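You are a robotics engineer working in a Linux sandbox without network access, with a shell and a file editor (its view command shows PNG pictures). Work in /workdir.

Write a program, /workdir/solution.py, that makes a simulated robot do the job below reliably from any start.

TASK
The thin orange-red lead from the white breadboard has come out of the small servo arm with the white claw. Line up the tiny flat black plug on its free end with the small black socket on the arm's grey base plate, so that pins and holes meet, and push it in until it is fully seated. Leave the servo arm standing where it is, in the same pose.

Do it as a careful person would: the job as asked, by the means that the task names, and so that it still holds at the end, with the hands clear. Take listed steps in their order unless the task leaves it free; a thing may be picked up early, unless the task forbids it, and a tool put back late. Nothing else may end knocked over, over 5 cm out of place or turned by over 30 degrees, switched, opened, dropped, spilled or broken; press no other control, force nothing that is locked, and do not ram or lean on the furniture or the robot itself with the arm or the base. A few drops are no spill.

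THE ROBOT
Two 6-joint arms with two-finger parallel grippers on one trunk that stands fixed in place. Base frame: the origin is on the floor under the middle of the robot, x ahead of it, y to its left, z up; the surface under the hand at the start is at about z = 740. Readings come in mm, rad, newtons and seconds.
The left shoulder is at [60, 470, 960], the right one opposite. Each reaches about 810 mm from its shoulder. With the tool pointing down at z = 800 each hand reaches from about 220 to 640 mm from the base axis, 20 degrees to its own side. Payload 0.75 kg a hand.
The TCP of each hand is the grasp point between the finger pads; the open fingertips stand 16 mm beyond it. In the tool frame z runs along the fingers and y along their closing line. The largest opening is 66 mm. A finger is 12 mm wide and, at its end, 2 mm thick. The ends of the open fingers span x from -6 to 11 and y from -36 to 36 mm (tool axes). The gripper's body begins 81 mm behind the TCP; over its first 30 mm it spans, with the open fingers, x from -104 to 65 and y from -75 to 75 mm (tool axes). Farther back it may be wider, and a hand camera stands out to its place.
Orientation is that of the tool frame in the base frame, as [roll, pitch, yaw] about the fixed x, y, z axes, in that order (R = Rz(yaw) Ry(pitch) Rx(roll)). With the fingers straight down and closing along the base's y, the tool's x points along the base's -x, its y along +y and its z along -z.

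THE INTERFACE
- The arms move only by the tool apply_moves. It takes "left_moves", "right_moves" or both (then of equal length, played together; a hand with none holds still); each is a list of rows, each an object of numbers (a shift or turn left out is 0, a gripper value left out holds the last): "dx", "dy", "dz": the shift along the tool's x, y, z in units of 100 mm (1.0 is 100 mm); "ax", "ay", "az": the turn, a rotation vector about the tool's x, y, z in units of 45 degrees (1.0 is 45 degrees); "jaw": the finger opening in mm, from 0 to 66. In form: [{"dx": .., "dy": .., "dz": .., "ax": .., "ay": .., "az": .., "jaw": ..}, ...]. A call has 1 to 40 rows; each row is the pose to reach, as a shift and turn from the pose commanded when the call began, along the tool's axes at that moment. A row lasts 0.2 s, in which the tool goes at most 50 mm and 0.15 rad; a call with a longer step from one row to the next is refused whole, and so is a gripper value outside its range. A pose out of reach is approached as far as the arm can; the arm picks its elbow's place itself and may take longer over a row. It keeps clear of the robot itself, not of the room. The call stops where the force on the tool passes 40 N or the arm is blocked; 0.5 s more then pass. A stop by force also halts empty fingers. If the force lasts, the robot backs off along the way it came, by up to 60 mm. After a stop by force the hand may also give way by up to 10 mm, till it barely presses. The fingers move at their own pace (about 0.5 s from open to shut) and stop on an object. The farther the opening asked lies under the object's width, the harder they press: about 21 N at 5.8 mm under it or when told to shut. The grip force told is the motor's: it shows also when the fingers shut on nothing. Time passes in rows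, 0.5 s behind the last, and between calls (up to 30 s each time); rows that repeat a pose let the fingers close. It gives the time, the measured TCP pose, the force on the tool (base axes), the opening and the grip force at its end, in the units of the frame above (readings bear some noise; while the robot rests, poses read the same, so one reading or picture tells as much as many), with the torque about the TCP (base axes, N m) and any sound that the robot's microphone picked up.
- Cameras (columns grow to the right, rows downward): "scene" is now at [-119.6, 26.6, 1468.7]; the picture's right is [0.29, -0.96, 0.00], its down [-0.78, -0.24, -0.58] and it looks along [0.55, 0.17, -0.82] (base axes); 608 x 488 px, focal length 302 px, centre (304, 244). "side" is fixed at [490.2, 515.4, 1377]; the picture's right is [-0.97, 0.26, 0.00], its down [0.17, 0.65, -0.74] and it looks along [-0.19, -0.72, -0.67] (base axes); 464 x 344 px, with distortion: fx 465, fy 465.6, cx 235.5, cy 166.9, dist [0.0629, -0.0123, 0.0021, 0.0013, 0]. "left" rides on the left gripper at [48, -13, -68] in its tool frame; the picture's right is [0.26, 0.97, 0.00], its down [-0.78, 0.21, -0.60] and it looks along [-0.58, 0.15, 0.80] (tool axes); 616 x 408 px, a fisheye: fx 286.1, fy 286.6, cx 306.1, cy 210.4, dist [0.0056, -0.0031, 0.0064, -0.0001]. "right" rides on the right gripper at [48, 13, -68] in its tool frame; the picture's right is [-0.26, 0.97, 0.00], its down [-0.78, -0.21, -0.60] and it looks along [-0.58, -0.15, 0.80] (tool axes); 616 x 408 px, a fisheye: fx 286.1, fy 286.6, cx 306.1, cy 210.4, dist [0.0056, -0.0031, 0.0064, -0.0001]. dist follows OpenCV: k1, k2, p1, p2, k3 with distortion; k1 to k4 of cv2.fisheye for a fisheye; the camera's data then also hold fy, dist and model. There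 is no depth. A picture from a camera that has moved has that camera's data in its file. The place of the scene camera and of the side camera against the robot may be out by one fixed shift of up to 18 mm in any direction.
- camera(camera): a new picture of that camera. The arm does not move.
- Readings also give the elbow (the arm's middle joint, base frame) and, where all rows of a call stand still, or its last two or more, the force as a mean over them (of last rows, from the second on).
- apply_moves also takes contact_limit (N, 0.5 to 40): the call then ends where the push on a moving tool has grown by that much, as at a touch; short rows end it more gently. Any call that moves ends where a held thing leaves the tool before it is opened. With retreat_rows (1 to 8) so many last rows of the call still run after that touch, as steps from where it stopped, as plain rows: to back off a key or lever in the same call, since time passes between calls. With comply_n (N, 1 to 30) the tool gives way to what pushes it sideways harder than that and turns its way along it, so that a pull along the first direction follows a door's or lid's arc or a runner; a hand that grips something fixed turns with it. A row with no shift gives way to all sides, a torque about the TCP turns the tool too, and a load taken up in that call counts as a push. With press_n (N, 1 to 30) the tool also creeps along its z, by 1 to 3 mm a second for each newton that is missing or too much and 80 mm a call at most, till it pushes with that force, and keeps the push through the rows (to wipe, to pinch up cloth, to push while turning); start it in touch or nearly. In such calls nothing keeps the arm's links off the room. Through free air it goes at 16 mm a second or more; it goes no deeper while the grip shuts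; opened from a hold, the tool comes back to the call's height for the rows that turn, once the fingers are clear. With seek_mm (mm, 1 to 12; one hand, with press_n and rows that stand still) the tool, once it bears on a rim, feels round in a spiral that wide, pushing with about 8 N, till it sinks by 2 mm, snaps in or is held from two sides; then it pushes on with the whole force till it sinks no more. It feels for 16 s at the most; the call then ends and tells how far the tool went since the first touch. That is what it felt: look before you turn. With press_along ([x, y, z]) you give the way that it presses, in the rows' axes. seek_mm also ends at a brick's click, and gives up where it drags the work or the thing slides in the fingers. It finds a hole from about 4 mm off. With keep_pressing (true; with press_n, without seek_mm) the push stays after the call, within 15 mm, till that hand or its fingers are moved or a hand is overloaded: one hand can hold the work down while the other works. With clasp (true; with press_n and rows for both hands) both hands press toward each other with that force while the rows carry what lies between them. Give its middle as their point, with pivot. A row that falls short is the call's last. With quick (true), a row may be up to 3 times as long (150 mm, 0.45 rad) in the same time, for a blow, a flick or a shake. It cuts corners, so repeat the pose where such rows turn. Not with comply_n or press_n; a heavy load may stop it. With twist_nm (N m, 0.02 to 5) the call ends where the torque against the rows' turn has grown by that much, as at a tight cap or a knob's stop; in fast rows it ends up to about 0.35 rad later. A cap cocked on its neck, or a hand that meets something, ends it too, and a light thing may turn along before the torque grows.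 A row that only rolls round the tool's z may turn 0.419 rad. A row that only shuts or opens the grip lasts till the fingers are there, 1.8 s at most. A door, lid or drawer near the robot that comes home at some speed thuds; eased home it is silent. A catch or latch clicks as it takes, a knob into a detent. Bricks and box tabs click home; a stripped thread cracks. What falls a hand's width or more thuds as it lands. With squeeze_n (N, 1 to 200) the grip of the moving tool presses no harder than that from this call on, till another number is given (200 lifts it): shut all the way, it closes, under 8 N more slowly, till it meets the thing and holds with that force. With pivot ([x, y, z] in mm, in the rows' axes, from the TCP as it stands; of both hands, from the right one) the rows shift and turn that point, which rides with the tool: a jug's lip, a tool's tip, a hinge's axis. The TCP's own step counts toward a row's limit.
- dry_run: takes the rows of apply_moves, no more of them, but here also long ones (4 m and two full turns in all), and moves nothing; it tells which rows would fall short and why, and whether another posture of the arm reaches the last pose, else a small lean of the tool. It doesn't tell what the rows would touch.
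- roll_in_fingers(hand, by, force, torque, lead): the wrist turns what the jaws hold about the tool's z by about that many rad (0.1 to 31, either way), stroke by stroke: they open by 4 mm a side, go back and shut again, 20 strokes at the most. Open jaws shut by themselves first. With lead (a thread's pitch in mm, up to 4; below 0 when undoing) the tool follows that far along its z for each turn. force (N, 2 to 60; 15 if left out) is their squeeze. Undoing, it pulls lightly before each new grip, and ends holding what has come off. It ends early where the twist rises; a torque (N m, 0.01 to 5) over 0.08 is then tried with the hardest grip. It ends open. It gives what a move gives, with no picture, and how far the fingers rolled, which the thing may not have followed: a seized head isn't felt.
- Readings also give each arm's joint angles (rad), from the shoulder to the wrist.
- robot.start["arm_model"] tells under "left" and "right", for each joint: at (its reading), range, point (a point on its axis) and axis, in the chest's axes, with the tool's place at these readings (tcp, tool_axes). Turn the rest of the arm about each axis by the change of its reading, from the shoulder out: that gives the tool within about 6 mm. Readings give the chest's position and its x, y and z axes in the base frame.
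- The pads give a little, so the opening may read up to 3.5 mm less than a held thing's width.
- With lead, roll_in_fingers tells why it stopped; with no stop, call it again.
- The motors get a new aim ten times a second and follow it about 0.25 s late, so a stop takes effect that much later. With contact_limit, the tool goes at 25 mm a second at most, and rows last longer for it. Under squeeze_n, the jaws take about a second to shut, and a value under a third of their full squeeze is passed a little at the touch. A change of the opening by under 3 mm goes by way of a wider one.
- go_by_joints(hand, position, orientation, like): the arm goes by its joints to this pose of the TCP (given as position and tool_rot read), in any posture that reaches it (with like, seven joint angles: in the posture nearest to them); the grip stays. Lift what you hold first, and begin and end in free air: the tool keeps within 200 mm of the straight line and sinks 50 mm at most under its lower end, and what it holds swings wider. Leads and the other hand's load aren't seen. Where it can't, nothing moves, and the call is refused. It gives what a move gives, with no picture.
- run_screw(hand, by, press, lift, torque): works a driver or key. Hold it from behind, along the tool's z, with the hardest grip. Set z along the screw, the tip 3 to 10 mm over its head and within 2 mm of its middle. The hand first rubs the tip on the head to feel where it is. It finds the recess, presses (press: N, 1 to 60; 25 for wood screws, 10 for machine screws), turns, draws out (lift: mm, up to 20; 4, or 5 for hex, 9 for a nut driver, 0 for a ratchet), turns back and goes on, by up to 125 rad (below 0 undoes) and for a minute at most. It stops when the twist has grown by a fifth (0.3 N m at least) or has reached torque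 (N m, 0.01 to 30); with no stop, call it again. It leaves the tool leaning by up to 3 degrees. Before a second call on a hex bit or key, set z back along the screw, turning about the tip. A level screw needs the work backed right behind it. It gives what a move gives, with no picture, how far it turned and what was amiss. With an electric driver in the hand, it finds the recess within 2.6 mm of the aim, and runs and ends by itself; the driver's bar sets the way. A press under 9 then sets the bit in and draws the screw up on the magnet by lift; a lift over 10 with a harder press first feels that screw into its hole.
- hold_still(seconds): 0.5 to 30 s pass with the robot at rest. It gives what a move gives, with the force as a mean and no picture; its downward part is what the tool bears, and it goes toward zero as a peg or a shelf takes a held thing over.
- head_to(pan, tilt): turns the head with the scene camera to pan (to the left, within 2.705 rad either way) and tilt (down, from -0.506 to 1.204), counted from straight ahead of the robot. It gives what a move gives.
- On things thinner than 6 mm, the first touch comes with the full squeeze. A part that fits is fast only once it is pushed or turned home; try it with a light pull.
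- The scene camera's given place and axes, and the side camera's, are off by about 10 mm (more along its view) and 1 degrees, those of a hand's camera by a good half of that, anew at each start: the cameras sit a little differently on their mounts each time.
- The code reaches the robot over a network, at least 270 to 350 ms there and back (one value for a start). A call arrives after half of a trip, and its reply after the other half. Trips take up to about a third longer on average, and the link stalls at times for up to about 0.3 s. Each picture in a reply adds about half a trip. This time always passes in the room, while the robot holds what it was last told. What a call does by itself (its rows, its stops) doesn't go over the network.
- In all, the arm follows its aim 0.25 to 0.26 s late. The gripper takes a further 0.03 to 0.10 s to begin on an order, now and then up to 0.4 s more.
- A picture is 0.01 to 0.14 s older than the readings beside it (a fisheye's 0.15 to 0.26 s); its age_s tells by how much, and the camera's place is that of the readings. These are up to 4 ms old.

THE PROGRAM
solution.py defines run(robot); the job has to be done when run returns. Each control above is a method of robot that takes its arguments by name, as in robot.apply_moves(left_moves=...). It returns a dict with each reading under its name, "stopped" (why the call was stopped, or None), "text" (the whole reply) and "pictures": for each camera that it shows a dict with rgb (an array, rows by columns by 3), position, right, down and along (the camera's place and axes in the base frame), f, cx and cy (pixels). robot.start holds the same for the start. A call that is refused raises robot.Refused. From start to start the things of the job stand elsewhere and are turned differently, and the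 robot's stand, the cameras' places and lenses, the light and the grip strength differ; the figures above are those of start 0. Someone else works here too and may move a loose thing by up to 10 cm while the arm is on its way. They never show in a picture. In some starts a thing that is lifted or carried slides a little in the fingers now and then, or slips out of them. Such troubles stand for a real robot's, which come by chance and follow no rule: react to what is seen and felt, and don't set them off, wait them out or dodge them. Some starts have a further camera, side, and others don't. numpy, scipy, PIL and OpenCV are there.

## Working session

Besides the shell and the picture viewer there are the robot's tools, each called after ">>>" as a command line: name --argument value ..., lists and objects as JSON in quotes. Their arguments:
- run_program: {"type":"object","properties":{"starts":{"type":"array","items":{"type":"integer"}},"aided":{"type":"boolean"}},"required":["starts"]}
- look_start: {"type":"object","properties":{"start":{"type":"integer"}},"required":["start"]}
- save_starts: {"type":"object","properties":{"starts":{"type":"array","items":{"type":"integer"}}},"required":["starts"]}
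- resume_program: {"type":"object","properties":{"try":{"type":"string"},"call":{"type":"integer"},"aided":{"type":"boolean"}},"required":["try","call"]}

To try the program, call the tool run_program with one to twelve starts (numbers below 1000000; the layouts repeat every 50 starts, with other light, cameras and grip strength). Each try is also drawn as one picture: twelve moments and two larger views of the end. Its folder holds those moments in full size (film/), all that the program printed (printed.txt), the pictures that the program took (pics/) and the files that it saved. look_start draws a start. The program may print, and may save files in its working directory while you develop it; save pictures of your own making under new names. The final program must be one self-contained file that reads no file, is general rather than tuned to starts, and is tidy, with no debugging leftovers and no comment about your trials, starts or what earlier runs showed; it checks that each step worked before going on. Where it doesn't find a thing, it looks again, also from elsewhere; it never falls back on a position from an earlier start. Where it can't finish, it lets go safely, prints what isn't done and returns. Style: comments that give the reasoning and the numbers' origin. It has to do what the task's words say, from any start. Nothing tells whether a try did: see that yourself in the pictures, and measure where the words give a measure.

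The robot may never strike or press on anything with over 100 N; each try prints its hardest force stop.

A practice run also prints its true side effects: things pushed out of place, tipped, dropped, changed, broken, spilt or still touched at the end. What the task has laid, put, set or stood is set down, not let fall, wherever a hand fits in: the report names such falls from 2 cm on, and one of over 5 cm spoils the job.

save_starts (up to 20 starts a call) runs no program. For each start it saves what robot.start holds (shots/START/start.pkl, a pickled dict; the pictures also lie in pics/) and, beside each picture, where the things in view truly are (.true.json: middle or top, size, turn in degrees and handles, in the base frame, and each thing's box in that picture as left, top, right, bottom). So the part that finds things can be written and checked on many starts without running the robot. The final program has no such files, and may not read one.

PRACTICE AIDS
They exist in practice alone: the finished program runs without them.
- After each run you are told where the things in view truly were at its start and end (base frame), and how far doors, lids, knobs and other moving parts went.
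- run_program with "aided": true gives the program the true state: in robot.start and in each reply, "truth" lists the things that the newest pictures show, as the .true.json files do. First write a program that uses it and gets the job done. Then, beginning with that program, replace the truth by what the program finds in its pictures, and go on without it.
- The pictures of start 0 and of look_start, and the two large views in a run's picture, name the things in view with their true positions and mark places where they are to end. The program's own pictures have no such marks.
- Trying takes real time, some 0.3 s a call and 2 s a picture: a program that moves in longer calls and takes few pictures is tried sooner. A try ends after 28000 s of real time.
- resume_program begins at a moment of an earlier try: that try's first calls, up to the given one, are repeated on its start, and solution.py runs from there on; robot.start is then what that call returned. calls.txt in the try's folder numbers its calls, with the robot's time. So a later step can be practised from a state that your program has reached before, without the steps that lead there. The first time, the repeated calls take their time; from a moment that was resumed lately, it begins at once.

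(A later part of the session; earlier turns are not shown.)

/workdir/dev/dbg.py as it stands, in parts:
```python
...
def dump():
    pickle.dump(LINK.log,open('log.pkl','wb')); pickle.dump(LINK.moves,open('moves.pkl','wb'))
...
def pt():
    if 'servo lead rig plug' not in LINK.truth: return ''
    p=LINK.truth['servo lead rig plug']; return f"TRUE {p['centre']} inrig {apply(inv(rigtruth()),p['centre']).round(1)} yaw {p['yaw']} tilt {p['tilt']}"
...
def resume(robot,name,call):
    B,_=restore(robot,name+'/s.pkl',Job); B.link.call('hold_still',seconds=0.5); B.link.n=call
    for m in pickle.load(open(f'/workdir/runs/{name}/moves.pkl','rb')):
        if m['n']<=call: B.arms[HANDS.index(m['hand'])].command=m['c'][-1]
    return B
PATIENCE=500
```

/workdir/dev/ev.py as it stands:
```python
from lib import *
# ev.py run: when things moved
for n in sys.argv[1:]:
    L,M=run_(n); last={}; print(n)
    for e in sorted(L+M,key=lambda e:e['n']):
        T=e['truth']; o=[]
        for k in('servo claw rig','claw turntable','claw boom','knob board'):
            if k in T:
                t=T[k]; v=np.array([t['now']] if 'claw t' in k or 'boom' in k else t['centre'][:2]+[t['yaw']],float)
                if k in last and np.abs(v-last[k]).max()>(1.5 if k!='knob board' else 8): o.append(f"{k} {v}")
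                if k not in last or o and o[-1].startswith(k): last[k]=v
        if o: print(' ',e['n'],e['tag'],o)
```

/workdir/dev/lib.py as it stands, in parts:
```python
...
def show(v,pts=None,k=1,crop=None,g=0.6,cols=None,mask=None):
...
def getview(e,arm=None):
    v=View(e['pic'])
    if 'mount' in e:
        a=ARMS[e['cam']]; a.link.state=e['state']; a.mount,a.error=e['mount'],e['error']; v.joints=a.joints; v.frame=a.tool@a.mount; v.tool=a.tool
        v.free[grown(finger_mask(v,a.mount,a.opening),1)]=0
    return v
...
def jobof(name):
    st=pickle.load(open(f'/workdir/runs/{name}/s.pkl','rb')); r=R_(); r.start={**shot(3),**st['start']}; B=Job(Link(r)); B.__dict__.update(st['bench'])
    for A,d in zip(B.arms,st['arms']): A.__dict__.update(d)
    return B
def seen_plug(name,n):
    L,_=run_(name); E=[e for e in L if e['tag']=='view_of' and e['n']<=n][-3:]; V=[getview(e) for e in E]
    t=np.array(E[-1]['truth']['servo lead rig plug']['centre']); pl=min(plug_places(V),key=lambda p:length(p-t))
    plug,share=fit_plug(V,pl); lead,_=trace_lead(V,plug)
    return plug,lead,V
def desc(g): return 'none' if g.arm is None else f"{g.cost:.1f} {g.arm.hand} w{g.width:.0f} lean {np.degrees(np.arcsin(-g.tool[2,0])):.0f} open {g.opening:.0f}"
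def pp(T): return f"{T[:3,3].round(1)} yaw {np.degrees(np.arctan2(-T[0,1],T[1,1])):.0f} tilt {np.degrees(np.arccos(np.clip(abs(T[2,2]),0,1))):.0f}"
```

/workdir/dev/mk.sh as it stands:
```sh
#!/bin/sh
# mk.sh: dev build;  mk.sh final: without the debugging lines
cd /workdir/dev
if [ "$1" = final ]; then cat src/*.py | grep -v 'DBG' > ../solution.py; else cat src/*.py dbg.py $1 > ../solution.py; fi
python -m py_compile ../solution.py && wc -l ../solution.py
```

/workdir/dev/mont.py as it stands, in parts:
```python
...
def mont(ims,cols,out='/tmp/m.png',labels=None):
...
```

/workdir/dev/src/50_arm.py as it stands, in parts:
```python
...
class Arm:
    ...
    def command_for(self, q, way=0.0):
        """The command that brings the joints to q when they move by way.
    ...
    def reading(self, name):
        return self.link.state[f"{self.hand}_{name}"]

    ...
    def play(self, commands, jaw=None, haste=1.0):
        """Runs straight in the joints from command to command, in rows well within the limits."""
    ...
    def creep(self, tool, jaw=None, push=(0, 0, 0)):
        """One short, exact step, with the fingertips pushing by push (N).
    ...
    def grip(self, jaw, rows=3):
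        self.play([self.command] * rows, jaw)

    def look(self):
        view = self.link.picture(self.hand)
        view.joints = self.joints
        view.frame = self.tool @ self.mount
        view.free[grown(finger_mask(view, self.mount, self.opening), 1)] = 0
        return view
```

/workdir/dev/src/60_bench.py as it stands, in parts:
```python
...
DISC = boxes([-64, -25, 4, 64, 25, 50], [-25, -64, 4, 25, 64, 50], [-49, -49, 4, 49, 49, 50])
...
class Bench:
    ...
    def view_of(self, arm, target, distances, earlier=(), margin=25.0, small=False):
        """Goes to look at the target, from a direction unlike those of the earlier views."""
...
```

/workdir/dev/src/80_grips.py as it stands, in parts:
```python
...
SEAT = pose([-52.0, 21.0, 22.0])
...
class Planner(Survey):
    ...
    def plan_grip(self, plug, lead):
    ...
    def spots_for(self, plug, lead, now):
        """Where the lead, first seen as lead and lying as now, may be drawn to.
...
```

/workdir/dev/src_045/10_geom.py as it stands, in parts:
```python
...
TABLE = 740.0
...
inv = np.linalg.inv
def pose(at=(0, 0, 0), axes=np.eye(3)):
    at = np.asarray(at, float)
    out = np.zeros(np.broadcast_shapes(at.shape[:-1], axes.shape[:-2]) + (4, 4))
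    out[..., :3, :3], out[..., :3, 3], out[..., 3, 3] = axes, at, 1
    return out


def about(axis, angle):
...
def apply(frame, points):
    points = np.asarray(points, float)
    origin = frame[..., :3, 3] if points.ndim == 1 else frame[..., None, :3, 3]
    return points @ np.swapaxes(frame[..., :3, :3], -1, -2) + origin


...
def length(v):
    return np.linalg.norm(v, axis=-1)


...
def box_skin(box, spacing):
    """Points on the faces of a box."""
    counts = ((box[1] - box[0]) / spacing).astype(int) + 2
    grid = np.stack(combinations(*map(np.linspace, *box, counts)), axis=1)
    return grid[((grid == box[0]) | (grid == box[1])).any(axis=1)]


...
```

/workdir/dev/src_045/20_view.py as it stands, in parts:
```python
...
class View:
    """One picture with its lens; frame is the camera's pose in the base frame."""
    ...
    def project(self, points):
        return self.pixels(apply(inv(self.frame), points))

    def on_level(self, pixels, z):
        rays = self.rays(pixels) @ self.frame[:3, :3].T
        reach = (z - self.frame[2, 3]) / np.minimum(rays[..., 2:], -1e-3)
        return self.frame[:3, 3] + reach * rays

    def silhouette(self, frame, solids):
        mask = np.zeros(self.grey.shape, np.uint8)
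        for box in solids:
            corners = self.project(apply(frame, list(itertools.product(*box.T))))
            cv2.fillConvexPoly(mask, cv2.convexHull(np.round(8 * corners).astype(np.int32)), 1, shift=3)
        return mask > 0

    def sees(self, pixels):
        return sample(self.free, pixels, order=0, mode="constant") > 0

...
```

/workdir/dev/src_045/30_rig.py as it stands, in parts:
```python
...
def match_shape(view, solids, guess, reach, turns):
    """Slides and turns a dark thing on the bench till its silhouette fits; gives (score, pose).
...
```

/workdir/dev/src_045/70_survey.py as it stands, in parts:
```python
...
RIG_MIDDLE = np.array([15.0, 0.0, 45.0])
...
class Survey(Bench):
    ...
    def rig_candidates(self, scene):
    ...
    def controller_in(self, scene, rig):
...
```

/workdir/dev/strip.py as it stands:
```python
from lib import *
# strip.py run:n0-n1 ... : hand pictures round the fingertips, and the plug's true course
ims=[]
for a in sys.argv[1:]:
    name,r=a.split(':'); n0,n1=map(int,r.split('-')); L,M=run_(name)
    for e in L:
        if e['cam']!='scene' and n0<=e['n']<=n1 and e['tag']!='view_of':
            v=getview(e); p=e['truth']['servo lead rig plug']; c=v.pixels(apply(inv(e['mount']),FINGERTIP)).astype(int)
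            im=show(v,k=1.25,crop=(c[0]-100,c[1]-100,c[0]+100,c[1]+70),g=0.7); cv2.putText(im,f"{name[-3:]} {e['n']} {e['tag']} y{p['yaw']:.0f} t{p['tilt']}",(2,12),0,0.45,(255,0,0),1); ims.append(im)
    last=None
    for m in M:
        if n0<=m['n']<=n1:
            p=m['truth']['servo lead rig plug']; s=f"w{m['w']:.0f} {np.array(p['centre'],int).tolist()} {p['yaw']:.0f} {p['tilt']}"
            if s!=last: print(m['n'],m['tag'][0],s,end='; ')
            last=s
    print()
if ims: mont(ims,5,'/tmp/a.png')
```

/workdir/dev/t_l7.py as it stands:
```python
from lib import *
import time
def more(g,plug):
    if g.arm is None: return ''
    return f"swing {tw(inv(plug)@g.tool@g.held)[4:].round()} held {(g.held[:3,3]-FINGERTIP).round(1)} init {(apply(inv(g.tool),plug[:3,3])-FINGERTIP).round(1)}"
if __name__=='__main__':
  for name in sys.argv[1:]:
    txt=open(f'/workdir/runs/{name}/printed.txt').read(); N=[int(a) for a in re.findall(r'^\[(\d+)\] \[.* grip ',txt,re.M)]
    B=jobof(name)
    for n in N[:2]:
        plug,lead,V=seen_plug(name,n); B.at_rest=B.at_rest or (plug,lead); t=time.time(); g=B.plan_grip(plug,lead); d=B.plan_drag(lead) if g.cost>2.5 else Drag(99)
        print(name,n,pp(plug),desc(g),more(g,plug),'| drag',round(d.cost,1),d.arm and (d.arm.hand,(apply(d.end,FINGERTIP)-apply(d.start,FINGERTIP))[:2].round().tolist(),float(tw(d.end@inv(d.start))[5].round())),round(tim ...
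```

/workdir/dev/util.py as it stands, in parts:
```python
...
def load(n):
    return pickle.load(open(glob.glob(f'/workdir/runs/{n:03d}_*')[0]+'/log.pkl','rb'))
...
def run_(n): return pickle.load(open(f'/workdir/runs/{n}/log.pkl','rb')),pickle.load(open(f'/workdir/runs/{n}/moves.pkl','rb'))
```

```bash
cd /workdir/dev; cat > t_map.py <<'E'
from lib import *
from t_l7 import more
B=jobof('045_start107'); plug,lead,V=seen_plug('045_start107',43); p2,l2,_=seen_plug('045_start107',74)
print(apply(inv(plug),lead[:30:3]).round().tolist())
sh,c=B.spots_for(plug,lead,lead); o=np.argsort(c.min(1))[:12]
for k in o: print((lead[0]+sh[k])[:2].round(),c[k].round(1))
for x,y,t in ((530,-40,0),(530,-70,0),(530,-100,0),(530,-70,-20),(530,-70,20),(560,-100,0)):
    M=pose([x,y,p2[2,3]],about(Z,np.radians(t)))@pose(-p2[:3,3]); g=B.plan_grip(M@p2,apply(M,l2)); print(pp(M@p2),round(length((M@p2-B.controller)[:3,3])),desc(g),more(g,M@p2))
print(length((B.rig@SEAT-B.controller)[:3,3]))
E
python t_map.py
```

```text
[[0.0, -0.0, 6.0], [-3.0, -0.0, 17.0], [-13.0, 1.0, 24.0], [-23.0, 6.0, 20.0], [-29.0, 13.0, 12.0], [-32.0, 22.0, 5.0], [-35.0, 32.0, 0.0], [-36.0, 44.0, -3.0], [-36.0, 56.0, -3.0], [-38.0, 68.0, -3.0]]
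[525. -15.] [4.4 3.7 5.2 3.3 5.9]
[564. -28.] [5.4 4.6 6.2 4.  6.7]
[505. -60.] [5.  4.5 5.6 4.3 6.3]
[556. -51.] [5.7 5.  6.5 4.4 7.1]
[549. -75.] [5.9 5.2 6.7 4.7 7.3]
[495. -83.] [5.4 5.1 5.9 5.  6.6]
[535.   8.] [5.2 5.1 5.8 5.6 6.4]
[572.  -4.] [6.8 6.  7.3 5.2 7.4]
[541. -99.] [6.3 5.7 6.9 5.4 7.5]
[594. -85.] [7.1 6.3 7.9 5.7 8.4]
[273.  97.] [6.2 5.8 7.2 5.8 8.3]
[604. -37.] [7.4 6.6 7.9 5.8 8.1]
[530.  -40.  746.9] yaw -123 tilt 8 435 5.7 right w3 lean 35 open 21 swing [ 29. -29.] held [-0.6  0.   2.8] init [ 2.1 -0.   0.8]
[530.  -70.  746.9] yaw -123 tilt 8 463 3.3 right w3 lean 40 open 19 swing [  0. -45.] held [ 2.8  0.  -0.9] init [ 5.6  0.  -3. ]
[ 530.  -100.   746.9] yaw -123 tilt 8 491 2.8 right w3 lean 40 open 19 swing [  0. -45.] held [ 2.8  0.  -0.9] init [ 5.6  0.  -3. ]
[530.  -70.  746.9] yaw -143 tilt 8 463 1.9 right w3 lean 41 open 17 swing [ -0. -30.] held [1.1 0.  1. ] init [ 3.   0.  -0.4]
[530.  -70.  746.9] yaw -103 tilt 8 463 6.9 right w3 lean 15 open 19 swing [ 30. -15.] held [ 2.1  0.  -1.5] init [ 4.2 -0.  -3.1]
[ 560.  -100.   746.9] yaw -123 tilt 8 482 5.5 right w3 lean 24 open 19 swing [ 15. -30.] held [0.1 0.  0.2] init [ 2.2  0.  -1.4]
498.27703387112473
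```

```bash
cd /workdir/dev; sed -i 's/^PATIENCE=500/PATIENCE=800/' dbg.py; ./mk.sh
```

```text
1794 ../solution.py
```

>>> run_program --starts '[107,157,212]' --aided true

```text
start 107: the program ran to its end; ended at 898 s after 355 calls; force stops 0; side effects: none; picture: runs/046_start107/film.png
truly, at the start (base frame, mm): servo lead rig plug middle [501.0, 182.0, 746.0], turned -157.0 degrees; servo claw rig middle [433.0, 1.0, 765.0], turned 112.0 degrees; claw turntable middle [436.0, 2.0, 815.0], turned to -0.0 degrees (shut -75.0, open 75.0); claw finger middle [399.0, 137.0, 828.0], turned to 17.5 degrees (shut 0.0, open 35.0); claw thumb middle [363.0, 122.0, 828.0], turned to 17.5 degrees (shut 0.0, open 35.0); claw boom middle [424.0, 48.0, 826.0], turned to -0.0 degrees (shut -25.0, open 50.0); claw wrist middle [401.0, 96.0, 815.0], turned to 0.0 degrees (shut -75.0, open 75.0); pan knob middle [524.0, 319.0, 769.0], turned to 0.0 degrees (shut -150.0, open 150.0); roll knob middle [544.0, 294.0, 769.0], turned to -0.0 degrees (shut -150.0, open 150.0); tilt knob middle [563.0, 269.0, 769.0], turned to -50.0 degrees (shut -150.0, open 150.0); knob board middle [572.0, 287.0, 760.0], turned -52.0 degrees; crocodile clip middle [600.0, 362.0, 800.0], turned -142.0 degrees; claw wire middle [616.0, 344.0, 798.0]; roll wire middle [603.0, 366.0, 793.0]; pan wire middle [605.0, 365.0, 794.0]; tilt wire middle [649.0, 330.0, 801.0]
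truly, at the end (base frame, mm): servo lead rig plug middle [400.0, 26.0, 751.0], turned 9.0 degrees; servo claw rig middle [433.0, 0.0, 765.0], turned 113.0 degrees; pan knob middle [423.0, 318.0, 774.0], turned to 0.0 degrees (shut -150.0, open 150.0); roll knob middle [419.0, 287.0, 775.0], turned to 0.0 degrees (shut -150.0, open 150.0); stripboard middle [525.0, -595.0, 748.0], turned -84.0 degrees; crocodile clip middle [511.0, 295.0, 775.0], turned 176.0 degrees; tilt knob middle [416.0, 255.0, 775.0], turned to -50.0 degrees (shut -150.0, open 150.0); roll wire middle [515.0, 297.0, 771.0]; pan wire middle [517.0, 295.0, 772.0]; knob board middle [432.0, 262.0, 762.0], turned -96.0 degrees; claw wire middle [511.0, 273.0, 776.0]; claw knob middle [413.0, 224.0, 776.0], turned to -0.0 degrees (shut -150.0, open 150.0); tilt wire middle [525.0, 239.0, 775.0]; pliers middle [607.0, -615.0, 748.0], turned -94.0 degrees; weight disc middle [649.0, 364.0, 768.0], turned -102.0 degrees; crocodile clip middle [503.0, 201.0, 769.0], turned 176.0 degrees
truly, parts that move: claw turntable turns from -75 (shut) to 75 (open) degrees: -0 at the start, -0 to 0.1 on the way, 0.1 at the end; claw finger turns from 0 (shut) to 35 (open) degrees: 17.5 at the start, 17.5 to 17.5 on the way, 17.5 at the end; claw thumb turns from 0 (shut) to 35 (open) degrees: 17.5 at the start, 17.5 to 17.5 on the way, 17.5 at the end; claw boom turns from -25 (shut) to 50 (open) degrees: -0 at the start, -0.9 to -0 on the way, -0.9 at the end; claw wrist turns from -75 (shut) to 75 (open) degrees: 0 at the start, 0 to 0.4 on the way, 0.4 at the end; pan knob turns from -150 (shut) to 150 (open) degrees: 0 at the start, 0 to 0 on the way, 0 at the end; roll knob turns from -150 (shut) to 150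 (open) degrees: -0 at the start, -0 to -0 on the way, 0 at the end; tilt knob turns from -150 (shut) to 150 (open) degrees: -50 at the start, -50 to -50 on the way, -50 at the end
stored s.pkl 32
[42] [495.8 176.1 745.9] yaw -157 tilt 1 46 grip none
aim [ 1. -0.  0.] 1.05
lead 0.3 1.0
dragged 7.04 left [-222.2  -84.1] 0.0
[82] [310.7 122.6 748.5] yaw -157 tilt 29 46 grip 5.5 right w3 lean 27 open 19
slack 11.97
  [113] ['heard: snap']
ins 0 1 0 [-0.8  0.2  0.6 -0.  -0.3 -0.3] 2.0
  [117] ['heard: pop']
[127] the plug came out again when it was let go @attempt<run<run<<module>
[138] close views show no plug near [429. -57. 750.] @inspect<new<find_plug<attempt
aim [ 0.  2. -0.] 0.62
lead 0.0 1.0
dragged 9.46 left [-253.5   45.5] -25.0
[187] [387.   21.1 751.5] yaw -92 tilt 83 46 grip none
aim [0. 0. 0.] 1.0
[201] the right hand has no clear way @route<low_route<carry<drag
[222] [392.9  25.1 750.9] yaw -83 tilt 87 46 grip none
aim [-1.  0. -0.] 1.03
[236] the right hand has no clear way @route<low_route<carry<drag
[257] [396.3  33.7 751.8] yaw -67 tilt 88 33 grip none
aim [0. 0. 0.] 1.0
[271] the right hand has no clear way @route<low_route<carry<drag
[292] [396.2  28.3 749.2] yaw -72 tilt 89 46 grip none
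aim [0. 0. 0.] 1.01
[306] the right hand has no clear way @route<low_route<carry<drag
[327] [395.6  25.5 749.8] yaw -75 tilt 87 46 grip none
aim [0. 0. 0.] 1.05
[341] the right hand has no clear way @route<low_route<carry<drag
Not done: the plug is not in its socket.
END 355 897.6 TRUE [400.0, 26.0, 751.0] inrig [36.8 20.2 11. ] yaw 9.0 tilt 90

start 157: the program ran to its end; ended at 307 s after 133 calls; force stops 0; side effects: none; picture: runs/046_start157/film.png
truly, at the start (base frame, mm): servo lead rig plug middle [501.0, 182.0, 746.0], turned -157.0 degrees; servo claw rig middle [433.0, 1.0, 765.0], turned 112.0 degrees; claw turntable middle [436.0, 2.0, 815.0], turned to -0.0 degrees (shut -75.0, open 75.0); claw boom middle [424.0, 48.0, 826.0], turned to -0.0 degrees (shut -25.0, open 50.0); claw finger middle [399.0, 137.0, 828.0], turned to 17.5 degrees (shut 0.0, open 35.0); claw thumb middle [363.0, 122.0, 828.0], turned to 17.5 degrees (shut 0.0, open 35.0); claw wrist middle [401.0, 96.0, 815.0], turned to 0.0 degrees (shut -75.0, open 75.0); pan knob middle [524.0, 319.0, 769.0], turned to 0.0 degrees (shut -150.0, open 150.0); knob board middle [572.0, 287.0, 760.0], turned -52.0 degrees; crocodile clip middle [600.0, 362.0, 800.0], turned -142.0 degrees; claw wire middle [616.0, 344.0, 798.0]; roll wire middle [603.0, 366.0, 793.0]; pan wire middle [605.0, 365.0, 794.0]; tilt wire middle [649.0, 330.0, 801.0]; crocodile clip middle [658.0, 288.0, 793.0], turned -142.0 degrees; servo lead middle [648.0, 238.0, 758.0]
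truly, at the end (base frame, mm): servo lead rig plug middle [433.0, -55.0, 762.0], turned 105.0 degrees; servo claw rig middle [433.0, 1.0, 765.0], turned 112.0 degrees; stripboard middle [525.0, -595.0, 748.0], turned -84.0 degrees; knob board middle [549.0, 284.0, 760.0], turned -61.0 degrees; pliers middle [607.0, -615.0, 748.0], turned -94.0 degrees; weight disc middle [648.0, 363.0, 768.0], turned -102.0 degrees; breadboard middle [673.0, 349.0, 806.0], turned -151.0 degrees; claw finger middle [399.0, 137.0, 828.0], turned to 17.5 degrees (shut 0.0, open 35.0); claw thumb middle [363.0, 122.0, 828.0], turned to 17.5 degrees (shut 0.0, open 35.0); fibreboard base plate middle [682.0, 451.0, 742.0], turned -113.0 degrees; claw wrist middle [401.0, 96.0, 815.0], turned to 0.1 degrees (shut -75.0, open 75.0); servo lead middle [543.0, 148.0, 784.0]; test cube middle [700.0, -335.0, 748.0], turned -78.0 degrees; screw dish middle [730.0, -410.0, 753.0], turned -90.0 degrees
truly, parts that move: claw turntable turns from -75 (shut) to 75 (open) degrees: -0 at the start, -0 to -0 on the way, -0 at the end; claw boom turns from -25 (shut) to 50 (open) degrees: -0 at the start, -0.2 to -0 on the way, -0.2 at the end; claw finger turns from 0 (shut) to 35 (open) degrees: 17.5 at the start, 17.5 to 17.5 on the way, 17.5 at the end; claw thumb turns from 0 (shut) to 35 (open) degrees: 17.5 at the start, 17.5 to 17.5 on the way, 17.5 at the end; claw wrist turns from -75 (shut) to 75 (open) degrees: 0 at the start, 0 to 0.1 on the way, 0.1 at the end; pan knob turns from -150 (shut) to 150 (open) degrees: 0 at the start, 0 to 0 on the way, -0 at the end; roll knob turns from -150 (shut) to 150 (open) degrees: -0 at the start, -0 to -0 on the way, -0 at the end; tilt knob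 turns from -150 (shut) to 150 (open) degrees: -50 at the start, -50 to -50 on the way, -50 at the end
stored s.pkl 32
[42] [495.9 177.4 747.1] yaw -158 tilt 1 46 grip none
aim [0. 0. 0.] 0.99
lead 1.2 1.0
dragged 7.52 left [-223.2  -84. ] 0.0
[83] [310.2 126.2 747.6] yaw -155 tilt 26 11 grip 4.7 right w3 lean 30 open 19
slack 11.98
  [114] ['heard: snap']
ins 0 1 0 [-0.1 -0.7  0.7  0.1  0.1 -0.2] 2.1
END 133 306.5 TRUE [433.0, -55.0, 762.0] inrig [-51.9  21.   22. ] yaw 105.0 tilt 0

start 212: the program ran to its end; ended at 386 s after 164 calls; force stops 0; side effects: none; picture: runs/046_start212/film.png
truly, at the start (base frame, mm): servo lead rig plug middle [411.0, 97.0, 746.0], turned -97.0 degrees; servo claw rig middle [369.0, -105.0, 765.0], turned 75.0 degrees; claw turntable middle [372.0, -106.0, 815.0], turned to -0.0 degrees (shut -75.0, open 75.0); claw boom middle [390.0, -62.0, 826.0], turned to -0.0 degrees (shut -25.0, open 50.0); claw wrist middle [401.0, -10.0, 815.0], turned to 0.0 degrees (shut -75.0, open 75.0); claw thumb middle [386.0, 34.0, 828.0], turned to 17.5 degrees (shut 0.0, open 35.0); claw finger middle [424.0, 24.0, 828.0], turned to 17.5 degrees (shut 0.0, open 35.0); pan knob middle [474.0, 269.0, 769.0], turned to 0.0 degrees (shut -150.0, open 150.0); crocodile clip middle [550.0, 312.0, 800.0], turned -142.0 degrees; knob board middle [522.0, 237.0, 760.0], turned -52.0 degrees; claw wire middle [566.0, 294.0, 798.0]; roll wire middle [553.0, 316.0, 793.0]; pan wire middle [555.0, 315.0, 794.0]; tilt wire middle [599.0, 280.0, 801.0]; crocodile clip middle [608.0, 238.0, 793.0], turned -142.0 degrees; servo lead middle [586.0, 192.0, 758.0]
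truly, at the end (base frame, mm): servo lead rig plug middle [335.0, -150.0, 762.0], turned 69.0 degrees; servo claw rig middle [369.0, -105.0, 765.0], turned 75.0 degrees; crocodile clip middle [524.0, 278.0, 800.0], turned -159.0 degrees; pan wire middle [530.0, 280.0, 794.0]; stripboard middle [475.0, -645.0, 748.0], turned -84.0 degrees; weight disc middle [598.0, 313.0, 768.0], turned -102.0 degrees; tilt wire middle [562.0, 234.0, 801.0]; pliers middle [557.0, -665.0, 748.0], turned -94.0 degrees; fibreboard base plate middle [632.0, 401.0, 742.0], turned -113.0 degrees; breadboard middle [607.0, 262.0, 806.0], turned -159.0 degrees; knob board middle [477.0, 215.0, 760.0], turned -68.0 degrees; test cube middle [650.0, -385.0, 748.0], turned -78.0 degrees; crocodile clip middle [558.0, 191.0, 791.0], turned -159.0 degrees; screw dish middle [680.0, -460.0, 753.0], turned -90.0 degrees; claw turntable middle [372.0, -106.0, 815.0], turned to -0.0 degrees (shut -75.0, open 75.0); claw boom middle [390.0, -62.0, 826.0], turned to -0.1 degrees (shut -25.0, open 50.0)
truly, parts that move: claw turntable turns from -75 (shut) to 75 (open) degrees: -0 at the start, -0 to -0 on the way, -0 at the end; claw boom turns from -25 (shut) to 50 (open) degrees: -0 at the start, -0.1 to -0 on the way, -0.1 at the end; claw wrist turns from -75 (shut) to 75 (open) degrees: 0 at the start, 0 to 0 on the way, 0 at the end; claw thumb turns from 0 (shut) to 35 (open) degrees: 17.5 at the start, 17.5 to 17.5 on the way, 17.5 at the end; claw finger turns from 0 (shut) to 35 (open) degrees: 17.5 at the start, 17.5 to 17.5 on the way, 17.5 at the end; pan knob turns from -150 (shut) to 150 (open) degrees: 0 at the start, 0 to 0 on the way, 0 at the end; roll knob turns from -150 (shut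) to 150 (open) degrees: -0 at the start, -0 to -0 on the way, 0 at the end; claw knob turns from -150 (shut) to 150 (open) degrees: 0 at the start, 0 to 0 on the way, -0 at the end
stored s.pkl 31
[41] [409.6 100.5 746.4] yaw -95 tilt 1 46 grip 12.2 left w3 lean 38 open 27
aim [0. 0. 0.] 0.99
lead 0.7 1.0
dragged 5.65 left [-139.5   10.3] -50.0
[78] [289.9 137.1 746. ] yaw -98 tilt 0 21 grip 7.4 right w3 lean 23 open 27
aim [-2.  3. -0.] 0.92
lead 0.4 1.0
dragged 5.87 left [-40.9 -85.1] -50.0
[115] [274.2  78.4 749.5] yaw -99 tilt 12 15 grip 7.3 right w3 lean 15 open 27
slack 11.81
  [146] ['heard: snap']
ins 0 1 0 [-0.2  0.2  0.4  0.1  0.2 -0.1] 2.2
END 164 386.2 TRUE [335.0, -150.0, 762.0] inrig [-52.3  21.2  22. ] yaw 69.0 tilt 0
```

View /workdir/runs/046_start107/film.png

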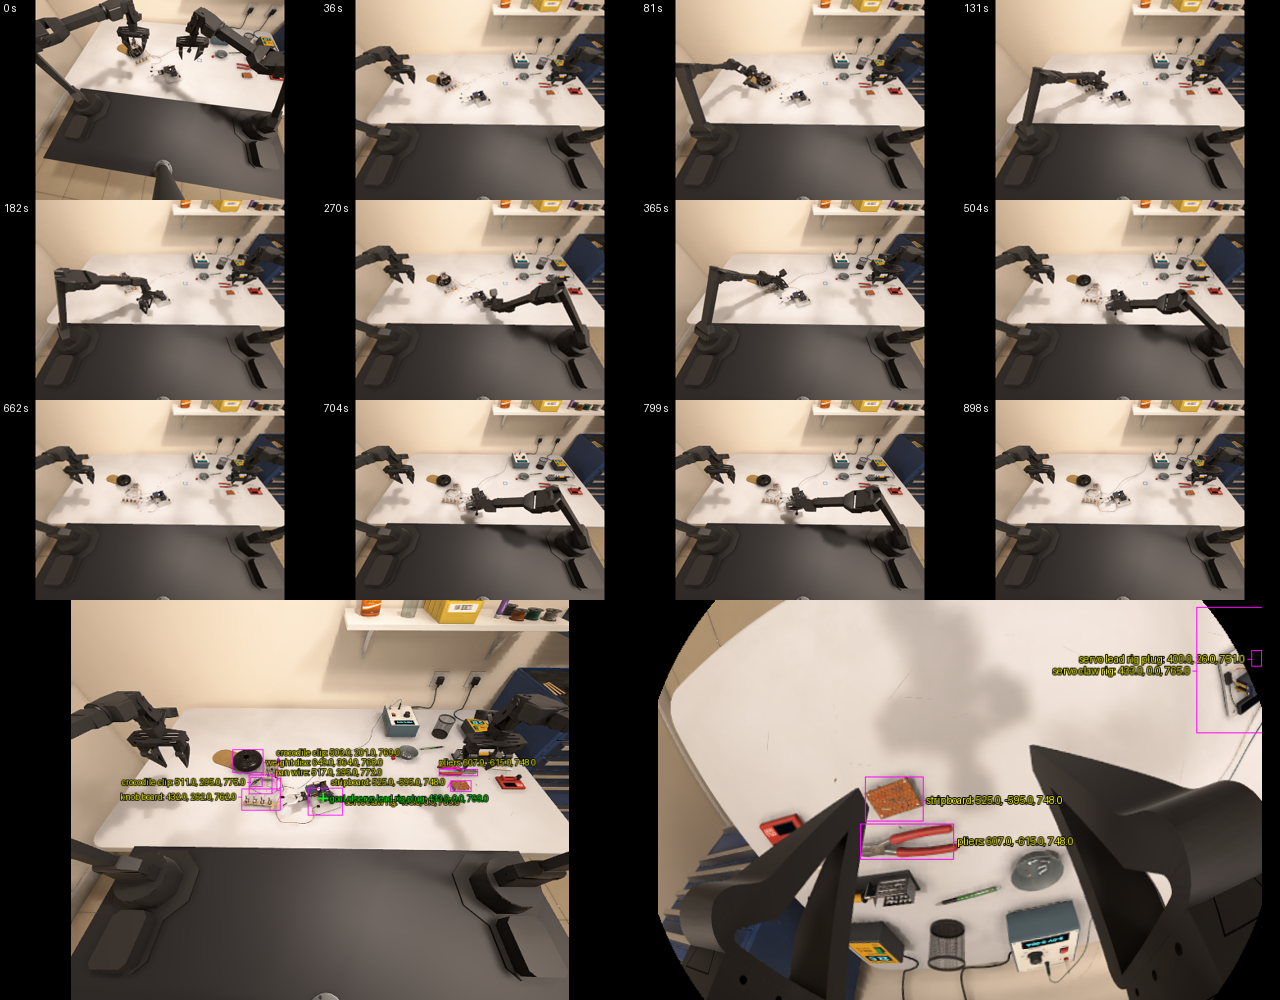

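```bash
cd /workdir/dev; python strip.py 046_start107:98-127 046_start157:99-125; python ev.py 046_start107 | head -30
```

```text
98 g w2 [316, 125, 749] 159 31; 99 f w2 [313, 116, 766] 159 31; 102 f w2 [435, -61, 770] 105 1; 104 f w2 [430, -72, 770] 105 1; 105 f w2 [436, -62, 773] 105 1; 106 c w2 [436, -61, 773] 105 1; 108 c w2 [432, -55, 771] 105 1; 109 c w2 [432, -54, 770] 105 1; 110 c w2 [432, -54, 768] 105 1; 111 c w2 [432, -54, 767] 105 1; 113 c w2 [431, -56, 763] 105 1; 114 c w2 [432, -56, 763] 105 1; 116 l w2 [432, -56, 763] 105 0; 117 g w6 [458, -28, 758] 130 38; 118 c w11 [457, -27, 758] 130 39; 119 c w16 [457, -27, 758] 130 39; 
99 g w2 [317, 129, 749] 161 27; 100 f w2 [312, 119, 764] 161 27; 103 f w2 [432, -59, 773] 105 2; 105 f w2 [427, -71, 769] 105 1; 106 f w2 [433, -60, 772] 105 1; 109 c w2 [430, -56, 770] 105 1; 110 c w2 [430, -55, 768] 105 1; 111 c w2 [431, -54, 768] 105 1; 112 c w2 [431, -54, 766] 105 1; 113 c w2 [431, -56, 763] 105 1; 114 c w2 [432, -55, 763] 105 0; 115 c w2 [433, -55, 762] 105 0; 118 g w6 [433, -55, 762] 105 0; 119 c w11 [433, -55, 762] 105 0; 120 c w16 [433, -55, 762] 105 0; 
046_start107
  56 follow ['knob board [556. 285. -57.]']
  160 follow ['knob board [462. 273. -86.]']
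  177 follow ['knob board [432. 262. -96.]']
```

View /tmp/a.png

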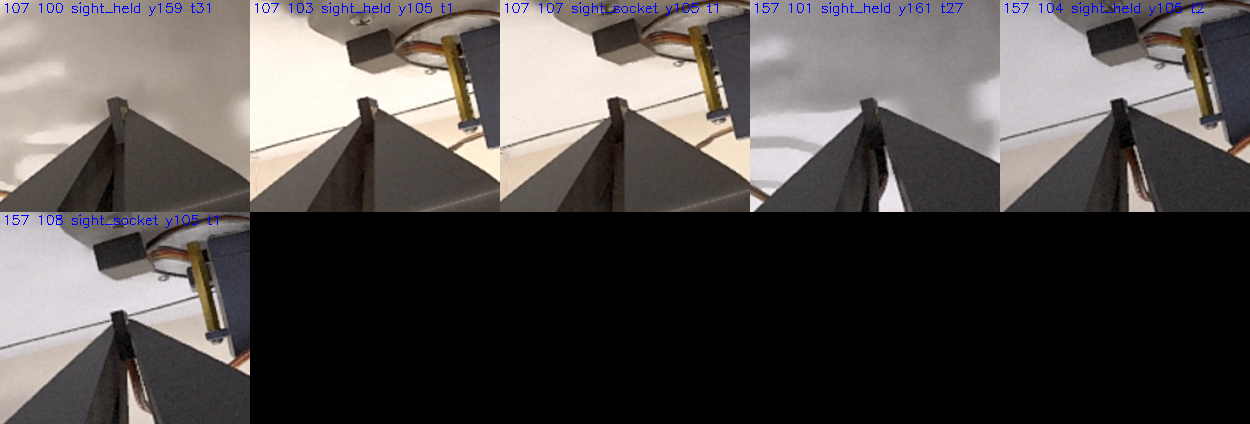

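```bash
cd /workdir/dev; cat > y9.py <<'E'
def run(robot):
    B=resume(robot,'046_start107',116); l,r=B.arms; B.link.snapped=True
    try:
        V=[]
        for tg in ([-20,20,20],[60,-20,20],[150,-120,10]):
            V.append(B.view_of(l,apply(B.rig,tg),(200,250,300),V,small=True))
        print(pt(),r.reading('ft_force'))
        for push in (4,8,8,0.5):
            r.creep(r.tool,push=(0,0,-push)); r.look(); print(push,pt(),r.reading('ft_force'))
        r.play([r.command_for(r.joints)]); r.grip(r.opening+5,5); r.look(); print(pt())
        l.look()
    except Failed as f: print(f)
    finally: dump()
E
./mk.sh y9.py
```

```text
1807 ../solution.py
```

>>> resume_program --try "046_start107" --call 116 --aided true

```text
start 107: the program ran to its end; ended at 289 s after 19 calls; force stops 0; side effects: none; picture: runs/047_start107/film.png
truly, at the start (base frame, mm): servo lead rig plug middle [501.0, 182.0, 746.0], turned -157.0 degrees; servo claw rig middle [433.0, 1.0, 765.0], turned 112.0 degrees; claw turntable middle [436.0, 2.0, 815.0], turned to -0.0 degrees (shut -75.0, open 75.0); claw finger middle [399.0, 137.0, 828.0], turned to 17.5 degrees (shut 0.0, open 35.0); claw thumb middle [363.0, 122.0, 828.0], turned to 17.5 degrees (shut 0.0, open 35.0); claw boom middle [424.0, 48.0, 826.0], turned to -0.0 degrees (shut -25.0, open 50.0); claw wrist middle [401.0, 96.0, 815.0], turned to 0.0 degrees (shut -75.0, open 75.0); pan knob middle [524.0, 319.0, 769.0], turned to 0.0 degrees (shut -150.0, open 150.0); roll knob middle [544.0, 294.0, 769.0], turned to -0.0 degrees (shut -150.0, open 150.0); tilt knob middle [563.0, 269.0, 769.0], turned to -50.0 degrees (shut -150.0, open 150.0); knob board middle [572.0, 287.0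, 760.0], turned -52.0 degrees; crocodile clip middle [600.0, 362.0, 800.0], turned -142.0 degrees; claw wire middle [616.0, 344.0, 798.0]; roll wire middle [603.0, 366.0, 793.0]; pan wire middle [605.0, 365.0, 794.0]; tilt wire middle [649.0, 330.0, 801.0]
truly, at the end (base frame, mm): servo lead rig plug middle [433.0, -55.0, 762.0], turned 105.0 degrees; servo claw rig middle [433.0, 1.0, 765.0], turned 112.0 degrees; claw turntable middle [436.0, 2.0, 815.0], turned to -0.1 degrees (shut -75.0, open 75.0); roll knob middle [528.0, 294.0, 769.0], turned to -0.0 degrees (shut -150.0, open 150.0); pan knob middle [511.0, 321.0, 769.0], turned to -0.0 degrees (shut -150.0, open 150.0); tilt knob middle [545.0, 267.0, 769.0], turned to -50.0 degrees (shut -150.0, open 150.0); knob board middle [556.0, 285.0, 760.0], turned -57.0 degrees; claw knob middle [562.0, 241.0, 769.0], turned to -0.0 degrees (shut -150.0, open 150.0); claw boom middle [424.0, 47.0, 826.0], turned to -0.2 degrees (shut -25.0, open 50.0); crocodile clip middle [590.0, 357.0, 800.0], turned -149.0 degrees; claw wire middle [604.0, 337.0, 798.0]; roll wire middle [594.0, 360.0, 793.0]; pan wire middle [595.0, 359.0, 794.0]; crocodile clip middle [639.0, 276.0, 793.0], turned -149.0 degrees; tilt wire middle [635.0, 319.0, 801.0]; claw wrist middle [402.0, 96.0, 815.0], turned to 0.0 degrees (shut -75.0, open 75.0)
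truly, parts that move: claw turntable turns from -75 (shut) to 75 (open) degrees: -0 at the start, -0.1 to -0 on the way, -0.1 at the end; claw finger turns from 0 (shut) to 35 (open) degrees: 17.5 at the start, 17.5 to 17.5 on the way, 17.5 at the end; claw thumb turns from 0 (shut) to 35 (open) degrees: 17.5 at the start, 17.5 to 17.5 on the way, 17.5 at the end; claw boom turns from -25 (shut) to 50 (open) degrees: -0 at the start, -0.2 to -0 on the way, -0.2 at the end; claw wrist turns from -75 (shut) to 75 (open) degrees: 0 at the start, 0 to 0 on the way, 0 at the end; pan knob turns from -150 (shut) to 150 (open) degrees: 0 at the start, 0 to 0 on the way, -0 at the end; roll knob turns from -150 (shut) to 150 (open) degrees: -0 at the start, -0 to -0 on the way, -0 at the end; tilt knob turns from -150 (shut) to 150 (open) degrees: -50 at the start, -50 to -50 on the way, -50 at the end
  [1] ['heard: pop']
TRUE [432.0, -55.0, 763.0] inrig [-51.5  21.9  23. ] yaw 105.0 tilt 0 [0.0, 0.8, -0.2]
  [123] ['heard: snap']
4 TRUE [432.0, -55.0, 763.0] inrig [-51.5  21.9  23. ] yaw 105.0 tilt 0 [5.5, 6.0, 8.0]
8 TRUE [433.0, -55.0, 762.0] inrig [-51.9  21.   22. ] yaw 105.0 tilt 0 [10.9, 12.7, 13.0]
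8 TRUE [433.0, -55.0, 762.0] inrig [-51.9  21.   22. ] yaw 105.0 tilt 0 [6.8, 8.6, 14.9]
0.5 TRUE [433.0, -55.0, 762.0] inrig [-51.9  21.   22. ] yaw 105.0 tilt 0 [3.1, 4.9, 5.1]
TRUE [433.0, -55.0, 762.0] inrig [-51.9  21.   22. ] yaw 105.0 tilt 0
```

```bash
cd /workdir/dev; cat > t_ctl.py <<'E'
from lib import *
import os
R=[];ims=[]
for f in sorted(glob.glob('/workdir/runs/0[34]*/s.pkl')):
    name=f.split('/')[-2]; st=pickle.load(open(f,'rb'))
    if 'weight disc' not in st['truth']: continue
    d=st['bench']['controller'][:2,3]-st['truth']['weight disc']['centre'][:2]-(st['bench']['rig'][:2,3]-st['truth']['servo claw rig']['centre'][:2]); R.append(d)
    if name>'040' and len(ims)<12:
        L,_=run_(name); v=View([e for e in L if e['cam']=='scene'][0]['pic']); c=v.project(np.array(st['truth']['weight disc']['centre']))
        im=show(v,k=3,crop=(c[0]-40,c[1]-32,c[0]+40,c[1]+36),g=0.8,mask=v.silhouette(st['bench']['controller'],DISC)); cv2.putText(im,f"{name[9:]} {d.round()}",(2,12),0,0.45,(255,0,0),1); ims.append(im)
R=np.array(R); print(R.mean(0),R.std(0),R.round().astype(int).tolist()); mont(ims,6,'/tmp/a.png')
E
python t_ctl.py
```

```text
[12.48  9.35] [19.97  9.83] [[3, -12], [-5, 17], [8, -4], [11, 9], [-22, 1], [12, 27], [-15, -9], [-9, 17], [21, 12], [8, 2], [-3, 18], [-10, 3], [20, 12], [23, 15], [10, -3], [4, 16], [0, -5], [10, 7], [42, 22], [10, 16], [-21, 22], [9, 23], [20, 15], [-2, -4], [22, 15], [4, 16], [43, 21], [16, 4], [9, 16], [49, 4], [-8, -7], [2, 28], [4, 16], [32, -3], [50, 13], [4, 0], [-14, 3], [49, 4], [51, 13], [10, 10], [2, 13], [44, 3], [51, 13], [2, 14]]
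```

View /tmp/a.png

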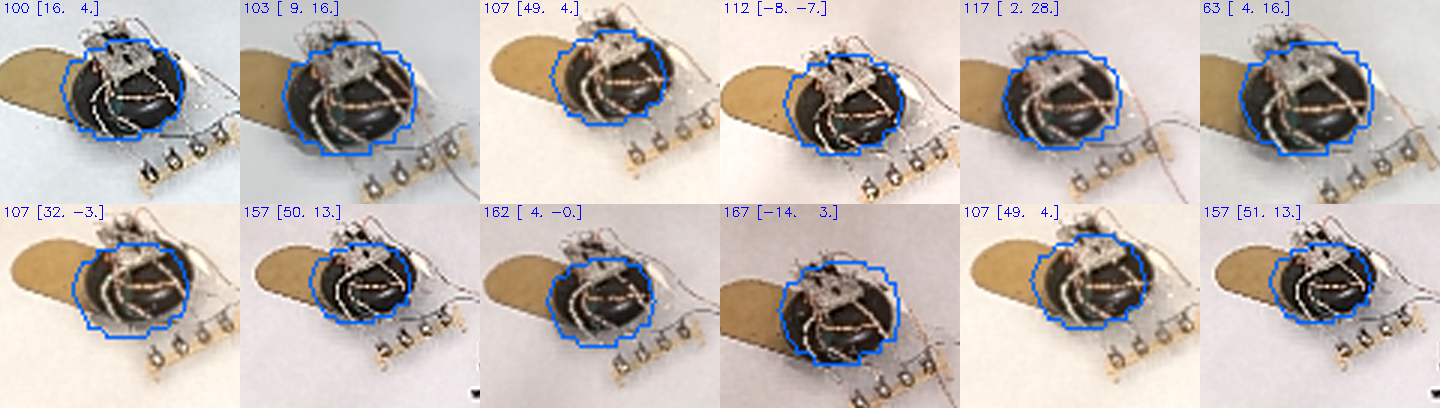

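```bash
cd /workdir/dev; cat > t_ctl.py <<'E'
from lib import *
import os
R=[];ims=[];done=set()
for f in sorted(glob.glob('/workdir/runs/0[34]*/s.pkl'))[::-1]:
    name=f.split('/')[-2]; st=pickle.load(open(f,'rb'))
    if 'weight disc' not in st['truth'] or name[9:] in done or name<'036': continue
    done.add(name[9:]); B=jobof(name); true=np.array(st['truth']['weight disc']['centre'][:2])+(B.rig[:2,3]-st['truth']['servo claw rig']['centre'][:2])
    L,_=run_(name); sc=View(L[0]['pic']); assert L[0]['cam']=='scene'
    B.link.state=L[0]['state']; rig0=B.rig_candidates(sc)[0]; c0=B.controller_in(sc,rig0)
    mid=DISC.mean(axis=(0,1)); px=sc.project(apply(c0,mid))+sc.project(apply(B.rig,RIG_MIDDLE))-sc.project(apply(rig0,RIG_MIDDLE))
    c1=sc.on_level(px,TABLE+mid[2])
    F=[]
    for e in L:
        if e['tag']=='view_of' and e['n']<32:
            v=getview(e)
            if v.sees(v.project(apply(B.controller,box_skin(DISC[2],20)))).mean()>0.8:
                s,c=match_shape(v,DISC,B.controller,60,[0.]); F.append(c[:2,3])
    c2=np.median(F,0) if F else c1[:2]
    R.append([B.controller[:2,3]-true,c0[:2,3]-true,c1[:2]-true,c2-true]); print(name,np.round(R[-1]).astype(int).tolist(),len(F))
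R=np.array(R); print(R.mean(0),R.std(0))
E
python t_ctl.py
```

```text
046_start212 [[2, 14], [-2, 14], [9, 18], [-40, -32]] 2
046_start157 [[51, 13], [61, 8], [2, 6], [7, -7]] 4
046_start107 [[44, 3], [54, -4], [2, 0], [11, -1]] 4
045_start207 [[10, 10], [13, 16], [5, 0], [-2, -2]] 3
044_start167 [[-14, 3], [-23, 12], [3, -4], [11, 2]] 3
044_start162 [[4, 0], [14, -2], [-20, -6], [-17, 1]] 3
040_start63 [[4, 16], [3, 24], [5, 4], [-12, -7]] 4
040_start117 [[2, 28], [1, 38], [4, 7], [1, 13]] 4
040_start112 [[-8, -7], [-13, -15], [-1, 8], [-26, -5]] 3
040_start103 [[9, 16], [11, 26], [5, -7], [5, -7]] 0
040_start100 [[16, 4], [21, 1], [7, 4], [-5, -8]] 4
038_start67 [[43, 21], [53, 19], [10, 14], [-8, 0]] 2
038_start60 [[22, 15], [27, 18], [14, 7], [-12, -8]] 5
038_start115 [[-2, -4], [-10, -7], [9, 6], [-7, -4]] 3
038_start106 [[20, 15], [30, 22], [4, 1], [-12, -12]] 1
038_start102 [[9, 23], [10, 33], [4, 6], [25, 32]] 3
036_start69 [[-21, 22], [-26, 32], [-12, 2], [-5, -6]] 2
036_start68 [[10, 16], [19, 20], [-4, 5], [-15, 5]] 2
036_start66 [[10, 7], [19, 9], [-4, 0], [18, 13]] 4
036_start64 [[0, -5], [0, -4], [1, -5], [-6, -4]] 3
036_start61 [[10, -3], [13, -8], [5, 0], [-20, -8]] 3
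036_start55 [[20, 12], [30, 20], [-10, -12], [-8, -11]] 3
[[10.99  9.92]
 [13.86 12.4 ]
 [ 1.77  2.45]
 [-5.33 -2.48]] [[17.39  9.73]
 [22.61 14.35]
 [ 7.59  6.66]
 [14.3  11.69]]
```

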